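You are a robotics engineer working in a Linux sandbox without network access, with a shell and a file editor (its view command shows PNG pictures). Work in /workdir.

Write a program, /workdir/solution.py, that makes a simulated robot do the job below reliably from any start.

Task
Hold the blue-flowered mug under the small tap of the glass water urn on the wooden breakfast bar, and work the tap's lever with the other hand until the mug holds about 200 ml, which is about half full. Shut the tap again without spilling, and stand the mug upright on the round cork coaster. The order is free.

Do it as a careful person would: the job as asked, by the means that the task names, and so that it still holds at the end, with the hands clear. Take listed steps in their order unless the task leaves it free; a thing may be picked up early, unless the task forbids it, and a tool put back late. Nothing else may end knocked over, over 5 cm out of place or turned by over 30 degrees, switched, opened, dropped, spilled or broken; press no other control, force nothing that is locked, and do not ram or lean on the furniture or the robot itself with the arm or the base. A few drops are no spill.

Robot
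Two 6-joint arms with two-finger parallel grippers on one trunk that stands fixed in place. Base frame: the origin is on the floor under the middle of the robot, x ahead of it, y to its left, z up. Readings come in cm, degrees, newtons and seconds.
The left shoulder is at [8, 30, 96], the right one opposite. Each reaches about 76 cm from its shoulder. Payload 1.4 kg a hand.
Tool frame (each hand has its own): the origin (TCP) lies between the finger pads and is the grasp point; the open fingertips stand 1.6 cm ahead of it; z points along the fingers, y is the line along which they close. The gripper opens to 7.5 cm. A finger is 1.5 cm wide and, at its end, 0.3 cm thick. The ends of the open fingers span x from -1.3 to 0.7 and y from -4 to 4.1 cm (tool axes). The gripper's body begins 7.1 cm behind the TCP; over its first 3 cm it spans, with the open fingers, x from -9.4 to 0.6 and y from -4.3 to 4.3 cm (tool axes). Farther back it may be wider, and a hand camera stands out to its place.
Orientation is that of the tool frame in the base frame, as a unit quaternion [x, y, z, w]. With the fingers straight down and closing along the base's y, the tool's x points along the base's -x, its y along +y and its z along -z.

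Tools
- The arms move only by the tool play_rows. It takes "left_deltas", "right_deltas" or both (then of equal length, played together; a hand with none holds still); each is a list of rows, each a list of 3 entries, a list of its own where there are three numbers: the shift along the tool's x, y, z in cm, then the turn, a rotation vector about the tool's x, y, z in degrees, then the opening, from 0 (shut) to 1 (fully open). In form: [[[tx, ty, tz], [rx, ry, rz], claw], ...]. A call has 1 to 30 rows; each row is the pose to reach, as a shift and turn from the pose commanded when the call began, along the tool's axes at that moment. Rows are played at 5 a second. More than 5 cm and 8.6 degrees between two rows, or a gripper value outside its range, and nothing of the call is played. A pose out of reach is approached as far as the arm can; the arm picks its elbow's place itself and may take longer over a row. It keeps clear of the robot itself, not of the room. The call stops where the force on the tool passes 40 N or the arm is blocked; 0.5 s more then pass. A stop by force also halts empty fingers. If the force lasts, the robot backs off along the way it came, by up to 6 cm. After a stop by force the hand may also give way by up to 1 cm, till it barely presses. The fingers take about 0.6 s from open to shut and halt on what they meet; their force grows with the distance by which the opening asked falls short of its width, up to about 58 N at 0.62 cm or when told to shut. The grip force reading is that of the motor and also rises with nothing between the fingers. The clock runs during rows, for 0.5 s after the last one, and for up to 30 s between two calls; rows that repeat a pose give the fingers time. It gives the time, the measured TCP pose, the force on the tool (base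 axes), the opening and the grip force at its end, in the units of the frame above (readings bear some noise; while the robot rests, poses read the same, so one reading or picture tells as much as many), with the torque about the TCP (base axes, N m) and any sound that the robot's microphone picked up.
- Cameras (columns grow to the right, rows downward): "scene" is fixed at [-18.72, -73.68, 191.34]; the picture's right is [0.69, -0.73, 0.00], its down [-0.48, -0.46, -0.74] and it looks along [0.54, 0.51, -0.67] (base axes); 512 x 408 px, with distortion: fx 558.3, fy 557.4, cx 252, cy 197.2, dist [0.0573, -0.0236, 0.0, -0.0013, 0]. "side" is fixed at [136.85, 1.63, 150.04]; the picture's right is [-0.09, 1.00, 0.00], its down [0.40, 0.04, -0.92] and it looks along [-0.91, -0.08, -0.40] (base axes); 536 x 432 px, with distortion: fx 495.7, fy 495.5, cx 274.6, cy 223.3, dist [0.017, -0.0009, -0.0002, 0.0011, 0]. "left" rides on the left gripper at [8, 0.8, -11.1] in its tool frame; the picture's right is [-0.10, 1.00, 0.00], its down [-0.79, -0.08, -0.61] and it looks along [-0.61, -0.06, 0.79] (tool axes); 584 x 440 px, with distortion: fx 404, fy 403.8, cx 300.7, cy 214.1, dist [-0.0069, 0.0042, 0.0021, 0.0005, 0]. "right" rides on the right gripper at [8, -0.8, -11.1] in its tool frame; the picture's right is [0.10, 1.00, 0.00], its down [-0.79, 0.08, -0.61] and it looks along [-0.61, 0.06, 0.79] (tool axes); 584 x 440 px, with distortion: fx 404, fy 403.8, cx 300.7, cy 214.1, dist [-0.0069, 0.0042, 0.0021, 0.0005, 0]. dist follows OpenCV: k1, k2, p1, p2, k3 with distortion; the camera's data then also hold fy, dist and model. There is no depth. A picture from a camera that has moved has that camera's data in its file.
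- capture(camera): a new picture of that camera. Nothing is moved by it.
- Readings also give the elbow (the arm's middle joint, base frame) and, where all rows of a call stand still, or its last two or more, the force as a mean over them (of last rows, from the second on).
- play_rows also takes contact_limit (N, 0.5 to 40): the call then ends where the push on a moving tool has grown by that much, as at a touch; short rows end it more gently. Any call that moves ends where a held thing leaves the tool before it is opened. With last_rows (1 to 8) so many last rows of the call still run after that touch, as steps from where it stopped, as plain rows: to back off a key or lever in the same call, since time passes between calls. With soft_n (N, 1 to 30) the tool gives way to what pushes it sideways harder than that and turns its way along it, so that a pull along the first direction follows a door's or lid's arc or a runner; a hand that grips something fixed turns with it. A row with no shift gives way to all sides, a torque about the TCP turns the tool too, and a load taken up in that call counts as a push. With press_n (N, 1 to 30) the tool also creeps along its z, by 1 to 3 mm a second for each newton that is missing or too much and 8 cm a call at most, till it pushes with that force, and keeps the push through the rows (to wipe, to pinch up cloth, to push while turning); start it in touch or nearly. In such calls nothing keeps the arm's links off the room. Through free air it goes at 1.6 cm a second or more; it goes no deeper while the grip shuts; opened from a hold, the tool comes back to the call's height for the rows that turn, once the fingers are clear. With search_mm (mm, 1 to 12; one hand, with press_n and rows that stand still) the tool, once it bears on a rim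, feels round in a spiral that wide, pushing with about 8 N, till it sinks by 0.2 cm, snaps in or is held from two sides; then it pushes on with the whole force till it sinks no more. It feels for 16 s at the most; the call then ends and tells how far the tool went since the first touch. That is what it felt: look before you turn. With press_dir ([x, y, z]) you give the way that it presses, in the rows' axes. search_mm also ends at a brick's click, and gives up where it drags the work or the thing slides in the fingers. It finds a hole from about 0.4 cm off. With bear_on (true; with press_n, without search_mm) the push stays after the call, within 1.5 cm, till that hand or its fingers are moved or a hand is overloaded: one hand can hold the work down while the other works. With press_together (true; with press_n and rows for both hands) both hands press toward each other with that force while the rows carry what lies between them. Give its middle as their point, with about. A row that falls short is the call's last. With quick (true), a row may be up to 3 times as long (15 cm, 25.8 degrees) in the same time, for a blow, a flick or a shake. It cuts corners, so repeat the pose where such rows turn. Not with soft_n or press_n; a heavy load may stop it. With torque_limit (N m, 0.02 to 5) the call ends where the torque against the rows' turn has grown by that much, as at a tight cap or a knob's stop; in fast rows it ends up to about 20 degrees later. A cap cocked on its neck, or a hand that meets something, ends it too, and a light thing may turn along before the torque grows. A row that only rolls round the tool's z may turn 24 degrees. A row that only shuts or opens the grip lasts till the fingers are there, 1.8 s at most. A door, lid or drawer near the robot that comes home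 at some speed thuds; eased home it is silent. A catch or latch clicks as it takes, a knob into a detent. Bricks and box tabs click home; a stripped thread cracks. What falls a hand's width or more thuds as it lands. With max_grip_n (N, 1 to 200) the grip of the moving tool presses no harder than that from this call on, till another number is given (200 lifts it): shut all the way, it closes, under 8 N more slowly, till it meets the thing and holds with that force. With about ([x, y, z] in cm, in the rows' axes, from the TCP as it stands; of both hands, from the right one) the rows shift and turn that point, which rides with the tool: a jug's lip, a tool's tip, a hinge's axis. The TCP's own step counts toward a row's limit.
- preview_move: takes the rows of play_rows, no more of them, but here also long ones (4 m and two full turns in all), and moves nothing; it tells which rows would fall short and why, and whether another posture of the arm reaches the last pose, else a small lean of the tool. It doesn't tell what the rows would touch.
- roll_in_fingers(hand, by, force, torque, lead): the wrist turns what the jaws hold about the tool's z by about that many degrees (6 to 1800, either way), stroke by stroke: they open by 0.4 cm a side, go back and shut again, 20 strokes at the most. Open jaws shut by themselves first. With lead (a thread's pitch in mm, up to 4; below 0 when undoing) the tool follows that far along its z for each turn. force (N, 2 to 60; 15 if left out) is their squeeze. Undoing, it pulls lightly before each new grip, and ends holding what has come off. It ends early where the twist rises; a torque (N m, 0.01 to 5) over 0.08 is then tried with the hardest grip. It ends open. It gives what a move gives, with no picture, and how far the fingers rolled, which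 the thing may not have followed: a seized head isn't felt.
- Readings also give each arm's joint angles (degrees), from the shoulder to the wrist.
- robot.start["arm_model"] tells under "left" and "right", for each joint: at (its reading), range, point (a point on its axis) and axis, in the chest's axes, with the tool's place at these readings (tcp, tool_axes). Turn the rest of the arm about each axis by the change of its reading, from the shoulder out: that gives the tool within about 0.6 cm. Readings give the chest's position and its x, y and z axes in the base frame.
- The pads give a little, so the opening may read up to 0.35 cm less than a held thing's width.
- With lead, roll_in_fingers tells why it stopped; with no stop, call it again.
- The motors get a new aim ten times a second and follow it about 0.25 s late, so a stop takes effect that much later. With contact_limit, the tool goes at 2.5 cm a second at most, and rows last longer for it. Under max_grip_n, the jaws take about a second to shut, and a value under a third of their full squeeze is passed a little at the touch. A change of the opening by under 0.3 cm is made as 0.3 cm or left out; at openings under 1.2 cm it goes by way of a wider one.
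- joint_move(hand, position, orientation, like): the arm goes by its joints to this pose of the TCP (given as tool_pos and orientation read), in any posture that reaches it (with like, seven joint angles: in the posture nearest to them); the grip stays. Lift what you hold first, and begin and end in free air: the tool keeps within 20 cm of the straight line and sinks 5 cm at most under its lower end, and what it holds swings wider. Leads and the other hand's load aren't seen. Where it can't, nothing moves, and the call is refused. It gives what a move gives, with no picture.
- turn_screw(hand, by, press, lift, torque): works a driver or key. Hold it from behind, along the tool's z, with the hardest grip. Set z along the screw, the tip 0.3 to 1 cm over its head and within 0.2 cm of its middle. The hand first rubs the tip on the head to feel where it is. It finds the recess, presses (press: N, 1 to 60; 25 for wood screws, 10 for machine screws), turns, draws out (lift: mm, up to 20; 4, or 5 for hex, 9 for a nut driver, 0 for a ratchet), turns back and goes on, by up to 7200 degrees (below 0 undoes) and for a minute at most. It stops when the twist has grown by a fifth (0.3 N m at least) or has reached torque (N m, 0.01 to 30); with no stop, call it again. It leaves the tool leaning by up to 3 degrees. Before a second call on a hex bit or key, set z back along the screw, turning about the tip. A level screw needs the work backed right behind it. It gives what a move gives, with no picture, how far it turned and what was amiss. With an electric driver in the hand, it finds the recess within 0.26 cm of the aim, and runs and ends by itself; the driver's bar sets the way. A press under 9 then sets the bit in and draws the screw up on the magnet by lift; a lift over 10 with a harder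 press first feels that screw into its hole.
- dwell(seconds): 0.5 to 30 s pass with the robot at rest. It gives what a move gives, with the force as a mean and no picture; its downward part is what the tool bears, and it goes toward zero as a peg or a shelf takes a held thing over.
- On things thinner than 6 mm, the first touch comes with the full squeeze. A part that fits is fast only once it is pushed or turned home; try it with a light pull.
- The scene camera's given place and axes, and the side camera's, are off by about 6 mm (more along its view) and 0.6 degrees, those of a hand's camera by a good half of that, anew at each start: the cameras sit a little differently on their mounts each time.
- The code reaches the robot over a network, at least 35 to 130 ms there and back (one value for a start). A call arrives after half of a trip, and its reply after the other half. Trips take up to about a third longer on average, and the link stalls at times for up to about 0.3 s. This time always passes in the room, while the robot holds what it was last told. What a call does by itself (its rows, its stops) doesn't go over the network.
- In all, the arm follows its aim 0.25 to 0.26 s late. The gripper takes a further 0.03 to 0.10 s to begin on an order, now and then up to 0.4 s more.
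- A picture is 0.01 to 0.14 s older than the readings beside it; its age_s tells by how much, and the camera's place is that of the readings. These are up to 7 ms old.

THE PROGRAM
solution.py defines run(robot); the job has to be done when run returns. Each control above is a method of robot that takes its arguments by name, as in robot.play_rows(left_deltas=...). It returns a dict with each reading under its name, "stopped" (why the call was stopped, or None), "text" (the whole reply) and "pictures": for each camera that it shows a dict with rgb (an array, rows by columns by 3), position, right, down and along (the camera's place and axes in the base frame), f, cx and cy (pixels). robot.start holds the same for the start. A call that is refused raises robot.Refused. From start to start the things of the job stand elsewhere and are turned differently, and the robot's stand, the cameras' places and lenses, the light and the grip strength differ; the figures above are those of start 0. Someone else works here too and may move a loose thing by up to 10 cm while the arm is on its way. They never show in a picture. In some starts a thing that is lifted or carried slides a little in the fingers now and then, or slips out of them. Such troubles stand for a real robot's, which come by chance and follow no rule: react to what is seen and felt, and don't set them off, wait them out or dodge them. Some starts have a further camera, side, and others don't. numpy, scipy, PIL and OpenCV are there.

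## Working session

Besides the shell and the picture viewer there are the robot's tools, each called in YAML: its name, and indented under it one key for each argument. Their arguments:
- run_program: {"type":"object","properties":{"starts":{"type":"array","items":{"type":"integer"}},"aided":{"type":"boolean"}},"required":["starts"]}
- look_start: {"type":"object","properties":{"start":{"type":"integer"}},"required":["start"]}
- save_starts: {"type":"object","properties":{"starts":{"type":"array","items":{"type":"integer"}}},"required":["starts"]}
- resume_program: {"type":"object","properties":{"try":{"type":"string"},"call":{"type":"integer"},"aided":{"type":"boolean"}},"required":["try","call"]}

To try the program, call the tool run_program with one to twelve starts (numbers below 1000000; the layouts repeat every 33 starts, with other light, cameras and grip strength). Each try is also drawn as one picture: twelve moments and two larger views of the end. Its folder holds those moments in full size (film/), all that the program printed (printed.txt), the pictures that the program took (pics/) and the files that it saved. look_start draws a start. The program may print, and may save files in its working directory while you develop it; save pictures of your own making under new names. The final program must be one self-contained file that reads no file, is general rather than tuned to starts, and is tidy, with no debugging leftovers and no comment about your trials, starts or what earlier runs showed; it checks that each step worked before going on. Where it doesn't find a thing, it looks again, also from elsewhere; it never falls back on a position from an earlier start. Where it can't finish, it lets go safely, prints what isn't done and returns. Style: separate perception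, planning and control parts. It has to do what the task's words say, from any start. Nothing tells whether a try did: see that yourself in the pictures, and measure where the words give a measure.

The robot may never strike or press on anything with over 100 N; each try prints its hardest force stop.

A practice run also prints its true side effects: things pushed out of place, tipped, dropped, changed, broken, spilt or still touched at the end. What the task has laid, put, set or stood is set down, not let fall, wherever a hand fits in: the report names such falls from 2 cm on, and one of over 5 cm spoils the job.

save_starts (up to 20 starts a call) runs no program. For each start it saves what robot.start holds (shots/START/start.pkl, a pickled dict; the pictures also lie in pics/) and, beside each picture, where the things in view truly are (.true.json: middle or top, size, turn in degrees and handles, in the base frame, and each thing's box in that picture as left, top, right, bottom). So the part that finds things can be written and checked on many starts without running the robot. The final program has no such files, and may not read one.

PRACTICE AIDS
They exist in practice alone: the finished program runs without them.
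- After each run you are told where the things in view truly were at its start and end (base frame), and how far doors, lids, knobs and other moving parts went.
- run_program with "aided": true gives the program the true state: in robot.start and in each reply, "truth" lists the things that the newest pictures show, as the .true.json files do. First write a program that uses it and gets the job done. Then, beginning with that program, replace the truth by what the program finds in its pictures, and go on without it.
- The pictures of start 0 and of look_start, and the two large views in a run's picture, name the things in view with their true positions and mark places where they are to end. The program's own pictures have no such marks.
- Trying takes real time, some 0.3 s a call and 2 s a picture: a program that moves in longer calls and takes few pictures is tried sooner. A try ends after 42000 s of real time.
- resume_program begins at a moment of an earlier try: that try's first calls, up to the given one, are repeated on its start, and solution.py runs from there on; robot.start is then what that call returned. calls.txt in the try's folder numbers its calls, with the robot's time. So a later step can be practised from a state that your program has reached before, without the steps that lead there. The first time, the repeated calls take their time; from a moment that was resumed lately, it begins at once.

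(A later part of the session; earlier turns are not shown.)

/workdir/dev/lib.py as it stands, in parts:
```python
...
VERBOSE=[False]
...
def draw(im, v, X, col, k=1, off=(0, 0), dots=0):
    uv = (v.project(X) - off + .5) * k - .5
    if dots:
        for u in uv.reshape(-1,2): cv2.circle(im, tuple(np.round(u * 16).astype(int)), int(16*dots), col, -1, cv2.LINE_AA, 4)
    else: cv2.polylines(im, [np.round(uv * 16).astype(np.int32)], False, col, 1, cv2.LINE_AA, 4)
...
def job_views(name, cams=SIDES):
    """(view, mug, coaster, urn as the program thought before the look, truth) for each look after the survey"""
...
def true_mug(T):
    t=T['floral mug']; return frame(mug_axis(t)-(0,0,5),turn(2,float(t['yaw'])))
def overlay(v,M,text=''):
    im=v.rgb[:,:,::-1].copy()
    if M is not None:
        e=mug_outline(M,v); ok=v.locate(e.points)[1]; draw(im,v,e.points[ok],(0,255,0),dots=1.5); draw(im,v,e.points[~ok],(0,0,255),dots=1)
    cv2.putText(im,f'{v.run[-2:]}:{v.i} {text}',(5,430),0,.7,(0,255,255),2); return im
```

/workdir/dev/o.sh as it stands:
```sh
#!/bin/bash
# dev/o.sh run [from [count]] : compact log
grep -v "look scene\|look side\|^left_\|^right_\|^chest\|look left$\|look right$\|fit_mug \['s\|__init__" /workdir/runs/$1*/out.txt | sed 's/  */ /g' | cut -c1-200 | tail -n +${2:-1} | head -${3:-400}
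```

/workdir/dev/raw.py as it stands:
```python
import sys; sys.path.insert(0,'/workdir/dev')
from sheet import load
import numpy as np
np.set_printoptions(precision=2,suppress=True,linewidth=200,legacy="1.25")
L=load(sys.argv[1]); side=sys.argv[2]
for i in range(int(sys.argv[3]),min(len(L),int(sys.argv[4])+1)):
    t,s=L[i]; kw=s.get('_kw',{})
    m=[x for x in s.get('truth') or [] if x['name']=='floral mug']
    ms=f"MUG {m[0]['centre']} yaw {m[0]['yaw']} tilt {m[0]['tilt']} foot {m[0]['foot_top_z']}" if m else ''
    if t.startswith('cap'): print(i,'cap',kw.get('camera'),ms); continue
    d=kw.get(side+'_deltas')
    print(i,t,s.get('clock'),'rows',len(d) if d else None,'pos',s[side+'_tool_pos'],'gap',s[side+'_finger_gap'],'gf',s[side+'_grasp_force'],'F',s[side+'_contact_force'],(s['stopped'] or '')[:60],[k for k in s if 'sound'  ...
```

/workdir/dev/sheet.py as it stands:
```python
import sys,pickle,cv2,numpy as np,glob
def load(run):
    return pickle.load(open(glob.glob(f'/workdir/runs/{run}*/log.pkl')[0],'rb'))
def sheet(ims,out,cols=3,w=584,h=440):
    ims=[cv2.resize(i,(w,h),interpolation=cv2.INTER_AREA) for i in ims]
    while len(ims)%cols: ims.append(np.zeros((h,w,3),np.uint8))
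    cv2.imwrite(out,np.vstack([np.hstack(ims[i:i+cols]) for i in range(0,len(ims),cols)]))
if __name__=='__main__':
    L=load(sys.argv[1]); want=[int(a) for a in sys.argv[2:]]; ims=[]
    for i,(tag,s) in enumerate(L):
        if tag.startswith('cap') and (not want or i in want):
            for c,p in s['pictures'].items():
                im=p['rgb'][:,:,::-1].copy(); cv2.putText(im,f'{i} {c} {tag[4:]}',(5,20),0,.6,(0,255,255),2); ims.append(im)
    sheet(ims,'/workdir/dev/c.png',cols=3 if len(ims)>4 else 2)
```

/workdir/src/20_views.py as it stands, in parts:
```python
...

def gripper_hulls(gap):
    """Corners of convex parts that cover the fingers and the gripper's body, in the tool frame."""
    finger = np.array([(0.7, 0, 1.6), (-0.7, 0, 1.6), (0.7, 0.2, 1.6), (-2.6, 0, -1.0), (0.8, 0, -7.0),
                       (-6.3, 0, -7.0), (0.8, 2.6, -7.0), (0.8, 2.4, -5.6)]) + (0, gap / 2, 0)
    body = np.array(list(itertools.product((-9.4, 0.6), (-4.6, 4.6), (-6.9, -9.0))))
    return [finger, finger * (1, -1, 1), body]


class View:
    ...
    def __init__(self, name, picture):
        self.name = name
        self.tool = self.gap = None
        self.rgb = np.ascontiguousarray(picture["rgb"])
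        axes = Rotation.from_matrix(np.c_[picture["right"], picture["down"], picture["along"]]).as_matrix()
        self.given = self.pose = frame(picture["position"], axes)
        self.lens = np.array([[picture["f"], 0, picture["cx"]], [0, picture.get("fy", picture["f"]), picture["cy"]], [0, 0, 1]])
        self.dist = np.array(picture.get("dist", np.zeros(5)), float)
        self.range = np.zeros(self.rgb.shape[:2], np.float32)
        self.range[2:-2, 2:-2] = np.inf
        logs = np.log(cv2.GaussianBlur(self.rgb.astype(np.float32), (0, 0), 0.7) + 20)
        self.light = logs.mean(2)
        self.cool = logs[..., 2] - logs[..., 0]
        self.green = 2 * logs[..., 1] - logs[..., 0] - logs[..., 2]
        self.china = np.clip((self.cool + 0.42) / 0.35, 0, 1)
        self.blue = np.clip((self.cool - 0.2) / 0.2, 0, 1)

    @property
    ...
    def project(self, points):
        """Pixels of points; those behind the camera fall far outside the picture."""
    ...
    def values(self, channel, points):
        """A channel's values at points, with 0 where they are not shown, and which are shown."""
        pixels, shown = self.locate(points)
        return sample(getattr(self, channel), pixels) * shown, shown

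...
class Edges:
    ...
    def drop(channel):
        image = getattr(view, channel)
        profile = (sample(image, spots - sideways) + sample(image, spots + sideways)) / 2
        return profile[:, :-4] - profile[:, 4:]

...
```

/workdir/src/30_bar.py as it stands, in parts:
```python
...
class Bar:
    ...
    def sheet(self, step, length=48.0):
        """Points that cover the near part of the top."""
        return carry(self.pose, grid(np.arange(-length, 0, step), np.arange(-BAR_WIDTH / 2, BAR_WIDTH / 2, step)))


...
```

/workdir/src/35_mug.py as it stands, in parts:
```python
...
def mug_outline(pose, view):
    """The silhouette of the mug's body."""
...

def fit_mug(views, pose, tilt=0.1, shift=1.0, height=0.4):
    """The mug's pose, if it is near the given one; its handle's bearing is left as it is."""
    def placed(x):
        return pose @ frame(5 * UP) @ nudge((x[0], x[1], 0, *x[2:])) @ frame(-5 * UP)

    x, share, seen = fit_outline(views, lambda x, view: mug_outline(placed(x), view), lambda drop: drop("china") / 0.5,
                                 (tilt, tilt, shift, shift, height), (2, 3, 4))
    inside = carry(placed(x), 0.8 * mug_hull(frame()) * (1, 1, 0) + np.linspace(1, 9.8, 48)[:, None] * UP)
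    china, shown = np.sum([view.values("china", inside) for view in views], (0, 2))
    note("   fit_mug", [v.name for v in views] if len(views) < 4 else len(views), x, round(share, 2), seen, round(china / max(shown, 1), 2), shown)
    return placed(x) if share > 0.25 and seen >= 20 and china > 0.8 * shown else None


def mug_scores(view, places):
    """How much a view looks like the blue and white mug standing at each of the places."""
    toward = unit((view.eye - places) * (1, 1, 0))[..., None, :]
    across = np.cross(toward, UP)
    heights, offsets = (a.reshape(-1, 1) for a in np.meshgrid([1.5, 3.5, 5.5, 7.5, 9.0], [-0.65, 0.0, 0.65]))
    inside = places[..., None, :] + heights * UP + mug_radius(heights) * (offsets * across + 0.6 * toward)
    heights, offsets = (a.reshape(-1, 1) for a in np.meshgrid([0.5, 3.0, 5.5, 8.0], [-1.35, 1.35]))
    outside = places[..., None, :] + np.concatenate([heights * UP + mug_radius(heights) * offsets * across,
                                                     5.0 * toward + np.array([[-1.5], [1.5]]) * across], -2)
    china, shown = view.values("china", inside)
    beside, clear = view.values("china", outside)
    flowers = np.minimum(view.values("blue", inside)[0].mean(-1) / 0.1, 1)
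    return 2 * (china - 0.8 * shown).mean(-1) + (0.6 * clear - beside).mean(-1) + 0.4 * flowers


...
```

```bash
cd /workdir; dev/o.sh 014_start68 22 140
```

```text
 station (1.089201735343378, Station(grip=Grip(side='left', pitch=65, flank=0, heading=180.0), yaw=-85.0, pitch=80, angle=35))
 legs 208 [('r', 55, 0, 180, [53.0, -23.0], 149), ('l', 65, 0, 180, [53.0, -9.0], 89)]
#25 [42.5] pick_up Grip(side='right', pitch=55, flank=0, heading=180.0)
 #28 [50.0] look right TRUE mug [ 60.46 -30.56 95. ] yaw 133.0 tilt 0 lever 0.0
 fit_mug ['right'] [-0. 0. -0.14 -0.13 0.16] 0.3 70 1.0 48.0
 fit_mug ['right'] [-0. 0. 0.02 -0. 0.03] 0.3 70 1.0 48.0
 handle 0.0 0.55 -0.11
 #30 [50.0] sight [ 60.81 -29.9 95.03] yaw 134 tilt 0.0
 #31 [52.5] reach right err [ 0. -0.15 -0.1 ] 0.4 trim [0. 0. 0. 0. 0. 0.]
 #32 [52.5] look right TRUE mug [ 60.46 -30.56 95. ] yaw 133.0 tilt 0 lever 0.0
 fit_mug ['right'] [ 0. 0. -0.09 0.1 0.05] 0.42 48 1.0 42.0
 #32 [52.5] sight [ 60.79 -30.03 95.08] yaw 134 tilt 0.0
 #33 [55.0] reach right err [-0.08 -0.14 -0.09] 0.4 trim [0. 0. 0. 0. 0. 0.]
 #34 [56.2] fingers right 0.0 gap 0.7 F [2.5, 0.9, 0.1] off [-0.05 -0.11 -0.19]
 #35 [58.2] reach right err [-0.02 0.03 -0.33] 1.1 trim [0. 0. 0. 0. 0. 0.]
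 #36 [58.2] look right TRUE mug [ 60.51 -30.51 96.5 ] yaw 135.0 tilt 1 lever 0.0
 fit_mug ['right'] [-1.08 3.93 0.2 -0.01 0.09] 0.54 67 1.0 32.0
 #36 [58.2] check_hold [ 60.86 -29.97 96.34] yaw 134 tilt 3.1 floor 95.08 in hand [-0.14 -0.1 0.1 ] [-1.08 3.93 -0. ]
#36 [58.2] carry_along
 #38 [62.6] look right TRUE mug [ 52.48 -23.79 95.4 ] yaw 147.0 tilt 5 lever 0.0
 fit_mug ['right'] [ 0.56 1.12 0.25 -0.34 -0.54] 0.24 69 0.99 33.0
PRINT Trying again, as the mug has slipped.
#38 [62.6] recover
#38 [62.6] set_down
 #41 [68.1] fingers right 4.4 gap 4.4 F [-0.6, -1.2, 1.2] off [0.17 0.06 1.52]
 #45 [79.4] look left TRUE mug [ 52.41 -23.73 95. ] yaw 149.0 tilt 0 lever 0.0
 #48 [87.6] look right TRUE mug [ 52.41 -23.73 95. ] yaw 149.0 tilt 0 lever 0.0
 find_mug 4.37
 fit_mug 4 [-0. -0. -0.86 -0.28 0.06] 0.4 344 0.97 192.0
 fit_mug ['left'] [-0.01 0. -0.15 0.2 0.15] 0.76 88 1.0 48.0
 fit_mug ['right'] [ 0. -0. 0.21 0.88 0.32] 0.85 88 1.0 48.0
 handle 150.0 0.39 -0.63
 legs 77 [('l', 65, 0, 180, [53.0, -9.0], 90)]
#51 [91.3] pick_up Grip(side='left', pitch=65, flank=0, heading=180.0)
 #53 [98.9] look left TRUE mug [ 52.41 -23.73 95. ] yaw 149.0 tilt 0 lever 0.0
 fit_mug ['left'] [-0. 0. 0.17 -0.13 -0.14] 0.46 60 1.0 44.0
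 fit_mug ['left'] [-0. 0. 0. -0. -0.] 0.46 60 1.0 44.0
 handle -2.0 0.59 -0.15
 #55 [98.9] sight [ 51.7 -23.63 95.06] yaw 148 tilt 0.0
 #56 [101.5] reach left err [ 0.18 0.21 -0.13] 0.4 trim [0. 0. 0. 0. 0. 0.]
 #57 [101.5] look left TRUE mug [ 52.41 -23.73 95. ] yaw 149.0 tilt 0 lever 0.0
 fit_mug ['left'] [-0. -0. -0.35 -0.16 -0.02] 0.54 50 1.0 42.0
 #57 [101.5] sight [ 52.08 -23.67 95.04] yaw 148 tilt 0.0
 #61 [107.0] reach left err [-0.01 0.15 -0.16] 0.4 trim [-0.13 -0.33 -0.16 0.33 0.15 0.05]
 #62 [108.5] fingers left 0.0 gap 0.75 F [0.5, 0.4, 0.1] off [-0.03 0.17 -0.04]
 #66 [113.6] reach left err [ 0.14 -0.05 0.31] 0.9 trim [-0.13 0.17 0.28 0.47 0.03 0.14]
 #67 [113.6] look left TRUE mug [ 51.7 -23.26 95.3 ] yaw 148.0 tilt 4 lever 0.0
 fit_mug ['left'] [ 0.34 -0.57 0.14 0.58 -0.23] 0.2 71 0.98 39.0
PRINT Trying again, as the mug has slipped.
#67 [113.6] recover
#67 [113.6] set_down
 #70 [118.9] fingers left 4.4 gap 4.38 F [-1.6, 1.4, -0.8] off [0.05 0.2 1.11]
 #74 [133.3] look left TRUE mug [ 51.81 -23.43 95. ] yaw 149.0 tilt 0 lever 0.0
 #77 [142.3] look right TRUE mug [ 51.81 -23.43 95. ] yaw 149.0 tilt 0 lever 0.0
 find_mug 4.33
 fit_mug 4 [ 0. -0. -0.71 0.74 0.62] 0.4 348 1.0 192.0
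 fit_mug ['left'] [-0. 0. 0.08 -0.22 -0.06] 0.65 88 1.0 48.0
 fit_mug ['right'] [ 0.01 -0. 0.15 0.04 -0.11] 0.78 88 1.0 48.0
 handle 150.0 0.34 -0.54
 legs 77 [('l', 65, 0, 180, [53.0, -9.0], 90)]
#80 [146.5] pick_up Grip(side='left', pitch=65, flank=0, heading=180.0)
 #82 [153.8] look left TRUE mug [ 51.81 -23.43 95. ] yaw 149.0 tilt 0 lever 0.0
 fit_mug ['left'] [-0. 0. -0.41 0.48 -0.67] 0.48 61 1.0 44.0
 fit_mug ['left'] [-0. 0. -0.02 0. -0.01] 0.48 61 1.0 44.0
 handle -2.0 0.58 -0.18
 #84 [153.8] sight [ 51.05 -23.42 95.09] yaw 148 tilt 0.0
 #85 [156.6] reach left err [ 0.14 0.1 -0.15] 0.2 trim [0. 0. 0. 0. 0. 0.]
 #86 [156.6] look left TRUE mug [ 51.81 -23.43 95. ] yaw 149.0 tilt 0 lever 0.0
 fit_mug ['left'] [-0. -0. -0.34 -0.19 -0.07] 0.56 49 1.0 42.0
 #86 [156.6] sight [ 51.45 -23.44 95.02] yaw 148 tilt 0.0
 #89 [161.1] reach left err [-0.08 -0.17 0.03] 0.2 trim [-0.28 -0.41 0.05 -0.54 0.13 0. ]
 #90 [162.6] fingers left 0.0 gap 0.72 F [3.8, -3.5, -0.4] off [-0.1 -0.24 0.09]
 #91 [164.6] reach left err [-0.2 -0.12 0.24] 0.3 trim [-0.28 -0.41 0.05 -0.54 0.13 0. ]
 #92 [164.6] look left TRUE mug [ 51.7 -23.66 97.1 ] yaw 148.0 tilt 1 lever 0.0
 fit_mug ['left'] [0.06 4.31 0.38 0.04 0.11] 0.69 71 1.0 37.0
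 #92 [164.6] check_hold [ 51.23 -23.61 97. ] yaw 148 tilt 4.5 floor 95.02 in hand [0.01 0.04 0.12] [ 0.06 4.31 -0. ]
#92 [164.6] carry_along
 #94 [170.4] look left TRUE mug [52.71 -9.39 96.9 ] yaw 96.0 tilt 9 lever 0.0
 fit_mug ['left'] [-2.3 0.16 0.3 0.1 -0.28] 0.19 65 1.0 39.0
PRINT Trying again, as the mug has slipped.
#94 [170.4] recover
#94 [170.4] set_down
 #97 [175.7] fingers left 4.4 gap 4.42 F [2.7, -0.7, 0.7] off [ 0.13 -0.04 0.86]
 #101 [187.7] look left TRUE mug [52.97 -8.69 95. ] yaw 95.0 tilt 0 lever 0.0
 #104 [196.4] look right TRUE mug [52.97 -8.69 95. ] yaw 95.0 tilt 0 lever 0.0
 find_mug 3.9
 fit_mug 4 [-0. -0. -0.33 -0.08 0.13] 0.55 285 0.99 146.0
 fit_mug ['left'] [ 0. -0. -0.09 0.05 0.06] 0.85 86 1.0 48.0
 fit_mug ['right'] [ 0. -0. 0.37 0.32 0.4 ] 0.85 88 1.0 48.0
 handle 94.0 0.42 -0.49
 legs 77 [('l', 65, 0, 180, [53.0, -9.0], 94)]
#107 [200.8] pick_up Grip(side='left', pitch=65, flank=0, heading=180.0)
 #109 [206.1] look left TRUE mug [52.97 -8.69 95. ] yaw 95.0 tilt 0 lever 0.0
 fit_mug ['left'] [ 0. 0. 0.43 -0.58 -0.32] 0.22 60 1.0 44.0
PRINT Trying again, as the mug is not where it was.
#109 [206.1] recover
 #112 [214.7] look left TRUE mug [52.97 -8.69 95. ] yaw 95.0 tilt 0 lever 0.0
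 #115 [223.4] look right TRUE mug [52.97 -8.69 95. ] yaw 95.0 tilt 0 lever 0.0
 find_mug 3.9
 fit_mug 4 [ 0. -0. -0.3 -0.06 0.08] 0.56 287 0.99 146.0
 fit_mug ['left'] [ 0. -0.01 -0.11 0.07 0.08] 0.85 88 1.0 48.0
 fit_mug ['right'] [ 0. -0. 0.37 0.3 0.41] 0.84 88 1.0 48.0
 handle 94.0 0.4 -0.35
 legs 77 [('l', 65, 0, 180, [53.0, -9.0], 94)]
#118 [227.8] pick_up Grip(side='left', pitch=65, flank=0, heading=180.0)
 #120 [233.0] look left TRUE mug [52.97 -8.69 95. ] yaw 95.0 tilt 0 lever 0.0
 fit_mug ['left'] [ 0. 0. 0.46 -0.6 -0.25] 0.25 60 1.0 43.0
PRINT Trying again, as the mug is not where it was.
#120 [233.0] recover
 #123 [241.6] look left TRUE mug [52.97 -8.69 95. ] yaw 95.0 tilt 0 lever 0.0
 #126 [250.3] look right TRUE mug [52.97 -8.69 95. ] yaw 95.0 tilt 0 lever 0.0
 find_mug 3.87
 fit_mug 4 [ 0. -0. -0.35 -0.08 0.11] 0.56 287 0.99 146.0
 fit_mug ['left'] [ 0. -0. -0.09 0.06 0.06] 0.84 88 1.0 48.0
 fit_mug ['right'] [ 0. -0. 0.39 0.32 0.38] 0.83 88 1.0 48.0
 handle 94.0 0.41 -0.35
 legs 77 [('l', 65, 0, 180, [53.0, -9.0], 94)]
#129 [254.8] pick_up Grip(side='left', pitch=65, flank=0, heading=180.0)
 #131 [259.9] look left TRUE mug [52.97 -8.69 95. ] yaw 95.0 tilt 0 lever 0.0
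 fit_mug ['left'] [ 0. 0. 0.44 -0.57 -0.29] 0.2 59 1.0 43.0
PRINT Trying again, as the mug is not where it was.
#131 [259.9] recover
 #134 [268.6] look left TRUE mug [52.97 -8.69 95. ] yaw 95.0 tilt 0 lever 0.0
 #137 [277.4] look right TRUE mug [52.97 -8.69 95. ] yaw 95.0 tilt 0 lever 0.0
 find_mug 3.86
 fit_mug 4 [ 0. -0.01 -0.36 -0.07 0.11] 0.56 286 0.99 146.0
 fit_mug ['left'] [ 0. -0.01 -0.08 0.06 0.06] 0.86 88 1.0 48.0
 fit_mug ['right'] [ 0. -0. 0.41 0.34 0.39] 0.84 88 1.0 48.0
 handle 94.0 0.41 -0.41
 legs 77 [('l', 65, 0, 180, [53.0, -9.0], 94)]
#140 [281.8] pick_up Grip(side='left', pitch=65, flank=0, heading=180.0)
 #142 [287.0] look left TRUE mug [52.97 -8.69 95. ] yaw 95.0 tilt 0 lever 0.0
 fit_mug ['left'] [ 0. 0. 0.45 -0.58 -0.28] 0.22 60 1.0 44.0
PRINT Trying again, as the mug is not where it was.
#142 [287.0] recover
 #145 [295.6] look left TRUE mug [52.97 -8.69 95. ] yaw 95.0 tilt 0 lever 0.0
 #148 [304.4] look right TRUE mug [52.97 -8.69 95. ] yaw 95.0 tilt 0 lever 0.0
 find_mug 3.9
 fit_mug 4 [ 0. -0. -0.32 -0.05 0.14] 0.55 285 0.99 146.0
 fit_mug ['left'] [ 0. -0. -0.1 0.07 0.08] 0.84 88 1.0 48.0
```

```bash
cd /workdir; cat > dev/t44.py <<'EOF'
from lib import *
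ims=[]
for name,idx in (('014_start68',(28,32,36,38,67,92,94,109)),('014_start66',(28,39,43,52))):
    for v,M,C,U,T in job_views(name):
        if v.i in idx: ims.append(overlay(v,None))
sheet(ims,'/workdir/dev/c.png',cols=4,w=467,h=352)
EOF
cd dev; python3 t44.py
```

```text
(no output)
```

View /workdir/dev/c.png

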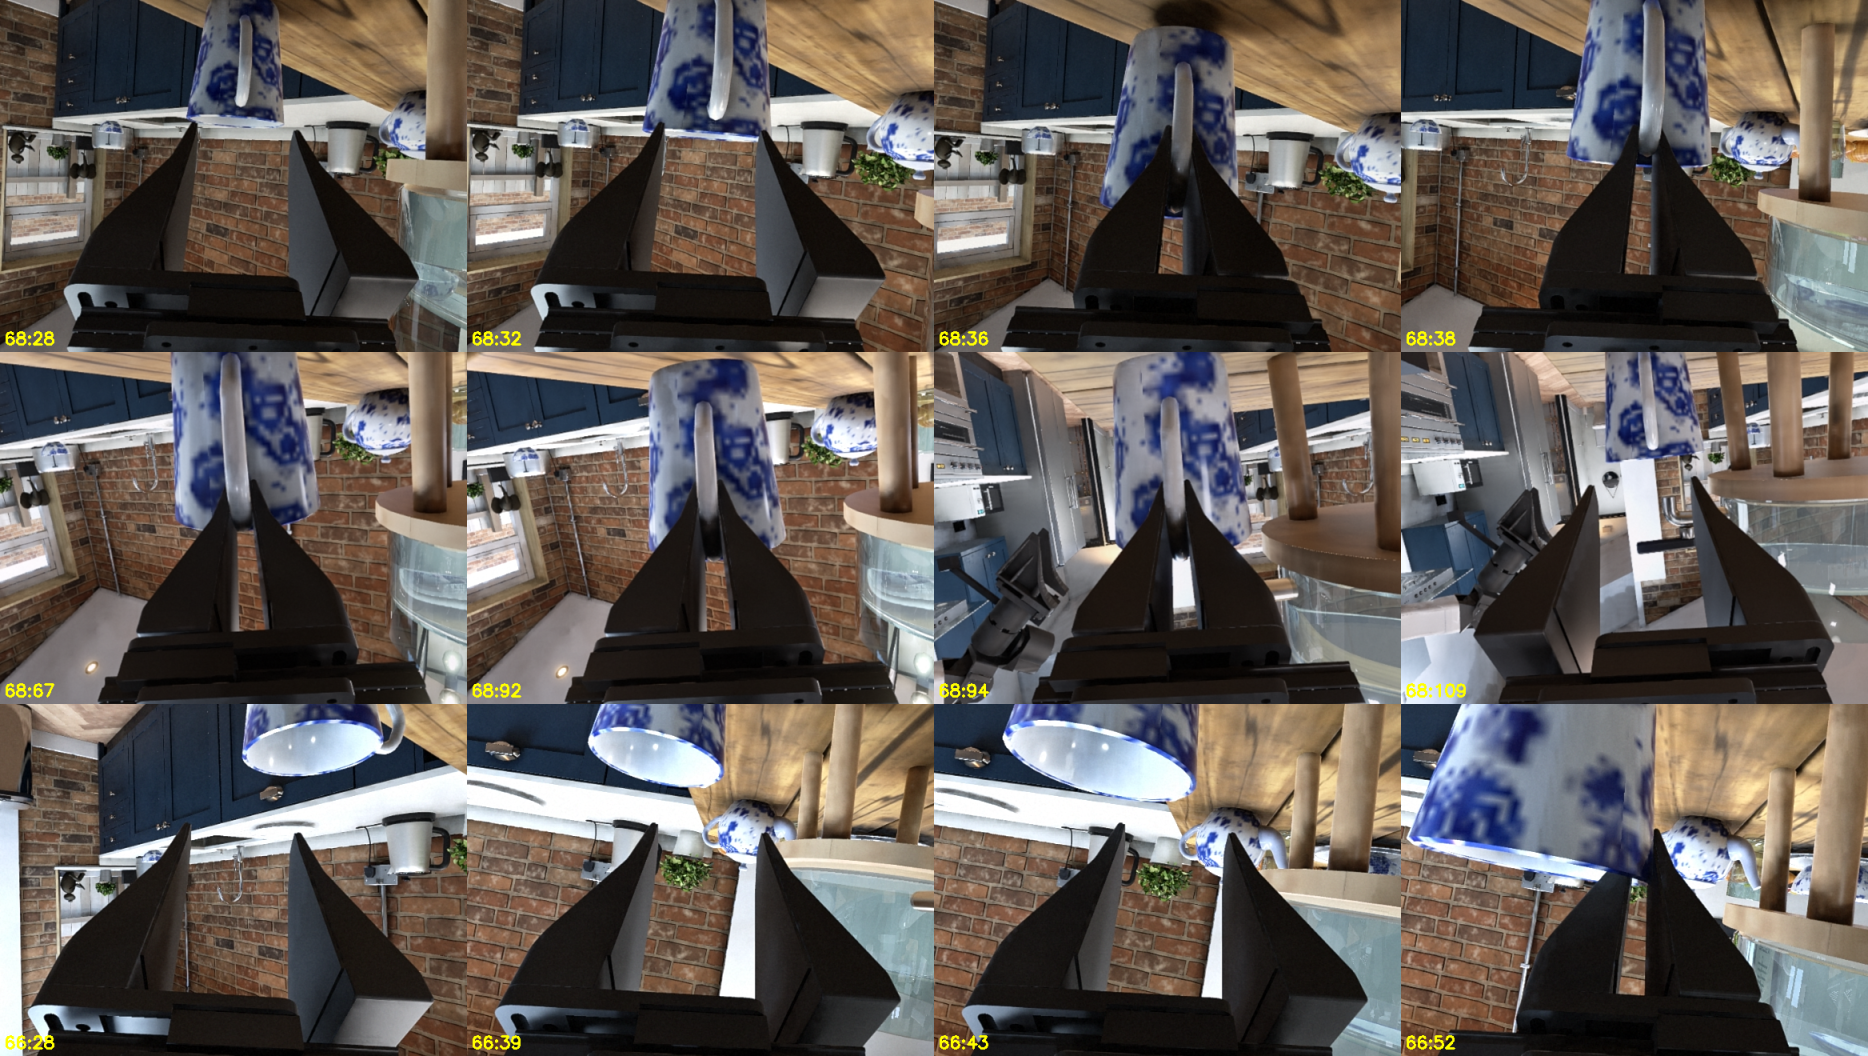

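```bash
cd /workdir; python3 dev/raw.py 014_start68 right 33 41;  python3 dev/raw.py 014_start68 left 60 70;  python3 dev/raw.py 014_start68 left 89 97; tail -5 runs/014_start68/printed.txt
```

```text
33 play_rows 55.0 rows 8 pos [55.77, -25.92, 102.16] gap 4.42 gf 0.0 F [3.2, 2.8, 1.5]  [] MUG [59.1, -29.1, 100.0] yaw 133.0 tilt 0 foot [95.0, 105.0]
34 play_rows 56.2 rows 2 pos [55.8, -25.89, 102.06] gap 0.7 gf 59.0 F [2.5, 0.9, 0.1]  [] MUG [58.9, -29.2, 100.0] yaw 135.0 tilt 0 foot [95.0, 105.1]
35 play_rows 58.2 rows 7 pos [55.96, -25.83, 103.65] gap 0.7 gf 59.5 F [-5.2, -2.6, -5.1]  [] MUG [59.1, -29.1, 101.5] yaw 135.0 tilt 1 foot [96.4, 106.6]
36 cap right MUG [59.1, -29.1, 101.5] yaw 135.0 tilt 1 foot [96.4, 106.6]
37 play_rows 62.6 rows 18 pos [47.96, -20.72, 105.23] gap 0.8 gf 59.2 F [5.0, 0.8, 0.2]  [] MUG [50.8, -22.7, 100.4] yaw 147.0 tilt 5 foot [94.8, 106.0]
38 cap right MUG [50.8, -22.7, 100.4] yaw 147.0 tilt 5 foot [94.8, 106.0]
39 play_rows 64.9 rows 7 pos [47.98, -20.78, 104.93] gap 0.8 gf 59.2 F [3.7, 4.6, 4.8]  [] MUG [50.9, -22.7, 100.3] yaw 147.0 tilt 3 foot [94.9, 105.6]
40 play_rows 66.7 rows 6 pos [47.89, -20.68, 104.73] gap 0.8 gf 59.1 F [1.6, 1.4, 5.2]  [] MUG [50.9, -22.7, 100.2] yaw 147.0 tilt 2 foot [94.9, 105.5]
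41 play_rows 68.1 rows 2 pos [47.39, -20.37, 103.79] gap 4.4 gf 0.0 F [-0.6, -1.2, 1.2]  [] MUG [50.7, -22.7, 100.0] yaw 149.0 tilt 0 foot [95.0, 105.0]
60 play_rows 106.0 rows 2 pos [46.78, -20.1, 102.26] gap 4.45 gf 0.0 F [2.8, -4.8, 1.0]  [] MUG [50.7, -22.7, 100.0] yaw 149.0 tilt 0 foot [95.0, 105.0]
61 play_rows 107.0 rows 2 pos [46.76, -19.91, 102.39] gap 4.45 gf 0.1 F [1.0, -1.8, -1.6]  [] MUG [50.7, -22.7, 100.0] yaw 149.0 tilt 0 foot [95.0, 105.0]
62 play_rows 108.5 rows 2 pos [46.74, -19.88, 102.51] gap 0.75 gf 58.8 F [0.5, 0.4, 0.1]  [] MUG [50.7, -22.6, 100.0] yaw 147.0 tilt 0 foot [95.0, 105.1]
63 play_rows 110.5 rows 7 pos [47.17, -20.28, 104.82] gap 0.88 gf 0.3 F [-4.9, 7.6, -5.9]  [] MUG [50.1, -22.2, 100.3] yaw 148.0 tilt 4 foot [94.9, 105.8]
64 play_rows 111.5 rows 2 pos [46.91, -20.15, 104.93] gap 0.78 gf 58.7 F [5.2, -8.1, -1.3]  [] MUG [49.9, -22.2, 100.3] yaw 148.0 tilt 4 foot [94.9, 105.8]
65 play_rows 112.6 rows 2 pos [46.88, -20.12, 104.91] gap 0.78 gf 59.5 F [-1.6, 3.8, -2.9]  [] MUG [49.8, -22.1, 100.4] yaw 148.0 tilt 4 foot [94.9, 105.8]
66 play_rows 113.6 rows 2 pos [47.03, -20.23, 104.76] gap 0.78 gf 59.0 F [-3.1, 4.5, -1.5]  [] MUG [50.0, -22.2, 100.3] yaw 148.0 tilt 4 foot [94.9, 105.7]
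67 cap left MUG [50.0, -22.2, 100.3] yaw 148.0 tilt 4 foot [94.9, 105.7]
68 play_rows 115.8 rows 7 pos [47.2, -20.34, 104.54] gap 0.78 gf 59.2 F [3.5, -6.6, 1.6]  [] MUG [50.3, -22.4, 100.2] yaw 148.0 tilt 2 foot [94.9, 105.4]
69 play_rows 117.6 rows 6 pos [47.12, -20.34, 104.35] gap 0.78 gf 58.9 F [1.4, -2.2, 1.8]  [] MUG [50.3, -22.4, 100.2] yaw 148.0 tilt 2 foot [94.9, 105.4]
70 play_rows 118.9 rows 2 pos [46.81, -19.84, 103.46] gap 4.38 gf 0.1 F [-1.6, 1.4, -0.8]  [] MUG [50.1, -22.4, 100.0] yaw 149.0 tilt 0 foot [95.0, 105.0]
89 play_rows 161.1 rows 2 pos [46.06, -19.99, 102.55] gap 4.38 gf 0.1 F [3.2, -5.1, 0.6]  [] MUG [50.1, -22.4, 100.0] yaw 149.0 tilt 0 foot [95.0, 105.0]
90 play_rows 162.6 rows 2 pos [46.03, -20.06, 102.61] gap 0.72 gf 59.0 F [3.8, -3.5, -0.4]  [] MUG [50.1, -22.5, 100.0] yaw 148.0 tilt 1 foot [95.0, 105.1]
91 play_rows 164.6 rows 7 pos [46.07, -20.08, 104.66] gap 0.72 gf 58.8 F [-4.9, 8.4, -5.8]  [] MUG [50.0, -22.6, 102.1] yaw 148.0 tilt 1 foot [97.0, 107.2]
92 cap left MUG [50.0, -22.6, 102.1] yaw 148.0 tilt 1 foot [97.0, 107.2]
93 play_rows 170.4 rows 25 pos [52.57, -3.44, 104.5] gap 0.72 gf 59.1 F [-7.9, 2.1, -4.6]  [] MUG [52.5, -7.4, 101.9] yaw 96.0 tilt 9 foot [95.9, 107.9]
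94 cap left MUG [52.5, -7.4, 101.9] yaw 96.0 tilt 9 foot [95.9, 107.9]
95 play_rows 172.6 rows 7 pos [52.64, -3.49, 103.35] gap 0.72 gf 58.9 F [6.7, -2.9, 0.5]  [] MUG [52.6, -7.5, 100.7] yaw 96.0 tilt 9 foot [94.7, 106.7]
96 play_rows 174.4 rows 6 pos [52.58, -3.48, 103.19] gap 0.72 gf 59.1 F [3.5, -2.3, 0.4]  [] MUG [52.6, -7.5, 100.6] yaw 95.0 tilt 8 foot [94.7, 106.6]
97 play_rows 175.7 rows 2 pos [52.64, -3.39, 103.16] gap 4.42 gf 0.1 F [2.7, -0.7, 0.7]  [] MUG [52.8, -6.7, 100.0] yaw 95.0 tilt 0 foot [95.0, 105.0]
Trying again, as the mug is not where it was.
Trying again, as the mug is not where it was.
Trying again, as the mug is not where it was.
Trying again, as the mug is not where it was.
Not done: fill the mug; stand it on the coaster.
```

```bash
cd /workdir/dev; cat > t45.py <<'EOF'
from lib import *
ims=[]
for name,idx in (('014_start68',(28,94,109)),('014_start66',(28,52)),('014_start67',(28,))):
    for v,M,C,U,T in job_views(name):
        if v.i in idx:
            logs=np.log(cv2.GaussianBlur(v.rgb.astype(np.float32),(0,0),0.7)+20)
            g=lambda a,lo,hi: cv2.cvtColor((np.clip((a-lo)/(hi-lo),0,1)*255).astype(np.uint8),cv2.COLOR_GRAY2BGR)
            ims+=[overlay(v,None),g(v.cool,-1,1),g(v.green,-0.8,0.4),g(logs[...,2],3.3,5.6)]
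sheet(ims,'/workdir/dev/c.png',cols=4,w=400,h=300)
EOF
python3 t45.py
```

```text
(no output)
```

View /workdir/dev/c.png

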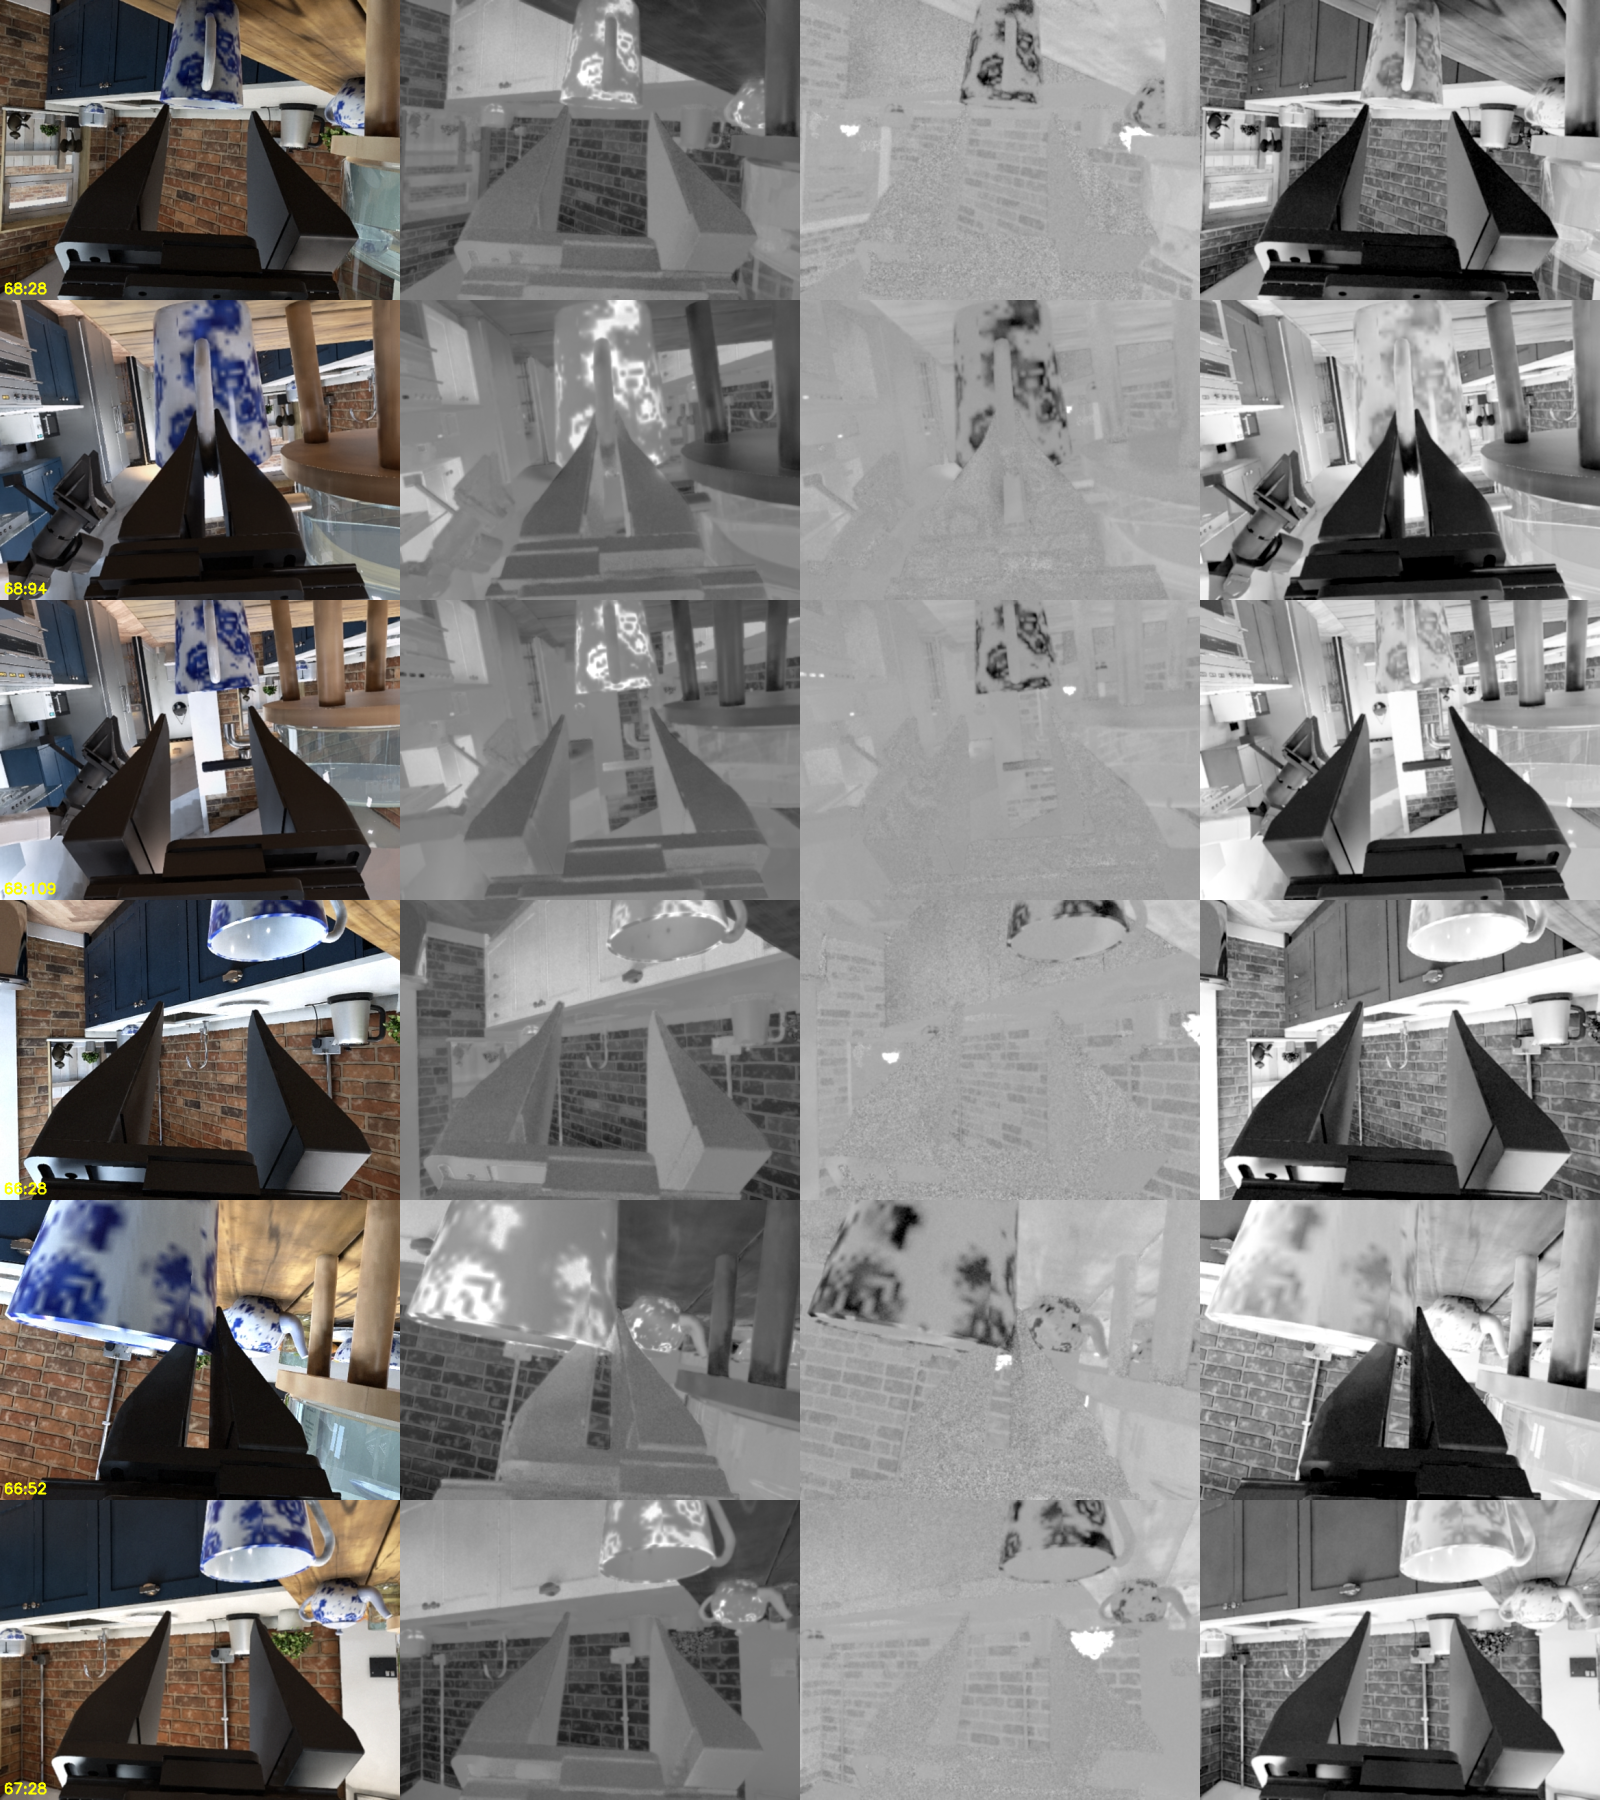

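```bash
cd /workdir; python3 - <<'EOF'
import re
p='src/20_views.py'; s=open(p).read()
s=s.replace('''        self.light = logs.mean(2)
        self.cool = logs[..., 2] - logs[..., 0]
        self.green = 2 * logs[..., 1] - logs[..., 0] - logs[..., 2]
        self.china = np.clip((self.cool + 0.42) / 0.35, 0, 1)
        self.blue = np.clip((self.cool - 0.2) / 0.2, 0, 1)
''','''        self.light, self.blue = logs.mean(2), logs[..., 2]
        self.cool = logs[..., 2] - logs[..., 0]
        self.green = 2 * logs[..., 1] - logs[..., 0] - logs[..., 2]
        navy = ramp(ndimage.gaussian_filter(self.cool + 2 * self.green, 1.0), 0.25, 0.5) * ramp(self.light, 4.8, 4.5)
        self.china = ramp(self.cool, -0.42, -0.07) * (1 - navy)
        self.flowers = ramp(self.cool, 0.2, 0.4) * (1 - navy)
''')
s=s.replace('''def gripper_hulls''','''def ramp(values, zero, one):
    return np.clip((values - zero) / (one - zero), 0, 1)


def gripper_hulls''')
open(p,'w').write(s)
p='src/35_mug.py'; s=open(p).read()
s=s.replace('view.values("blue"','view.values("flowers"')
s=s.replace('''def fit_mug(''','''def mug_edge(drop):
    return (np.maximum(drop("china"), 0) + np.abs(drop("blue"))) / 0.6 + np.maximum(-drop("green"), 0) / 0.5


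def fit_mug(''')
s=s.replace('''lambda drop: drop("china") / 0.5,
                                 (tilt''','''mug_edge,
                                 (tilt''')
open(p,'w').write(s)
EOF
grep -n '"blue"' src/*.py; cd dev; cat > t46.py <<'EOF'
from lib import *
VERBOSE[0]=True
ims=[]
for name,idx in (('014_start68',(36,92,45,48)),('014_start66',(34,52))):
    for v,M,C,U,T in job_views(name):
        if v.i in idx:
            M=true_mug(T); M=fit_mug([v],M,tilt=0.3,shift=1.3,height=0.7)
            e=mug_outline(M,v); uv=v.project(e.points); c=(uv.min(0)+uv.max(0))/2; h=(uv.max(0)-uv.min(0)).max()*0.6; k=600/(2*h); o=c-h
            im=cv2.warpAffine(v.rgb[:,:,::-1],np.array([[k,0,-(o[0]-.5)*k-.5],[0,k,-(o[1]-.5)*k-.5]]),(600,600),flags=cv2.INTER_CUBIC)
            draw(im,v,e.points,(0,255,0),k,o,dots=1.5); ims.append(im)
sheet(ims,'/workdir/dev/c.png',cols=3,w=600,h=600)
EOF
python3 t46.py
```

```text
src/35_mug.py:35:    return (np.maximum(drop("china"), 0) + np.abs(drop("blue"))) / 0.6 + np.maximum(-drop("green"), 0) / 0.5
   fit_mug ['right'] [-0.07  0.01  0.42 -0.56 -0.2 ] 0.78 66 1.0 31.0
   fit_mug ['left'] [0.06 0.02 0.75 0.3  0.39] 0.97 88 1.0 48.0
   fit_mug ['right'] [-0.05  0.01  0.68 -0.52  0.46] 0.89 88 1.0 48.0
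   fit_mug ['left'] [-0.01  0.02  0.47  0.23 -0.31] 0.74 72 0.98 39.0
   fit_mug ['right'] [ 0.01 -0.04  1.15  0.1   0.55] 0.93 85 1.0 48.0
   fit_mug ['right'] [-0.   -0.    0.59  0.96 -0.12] 0.72 25 1.0 31.0
```

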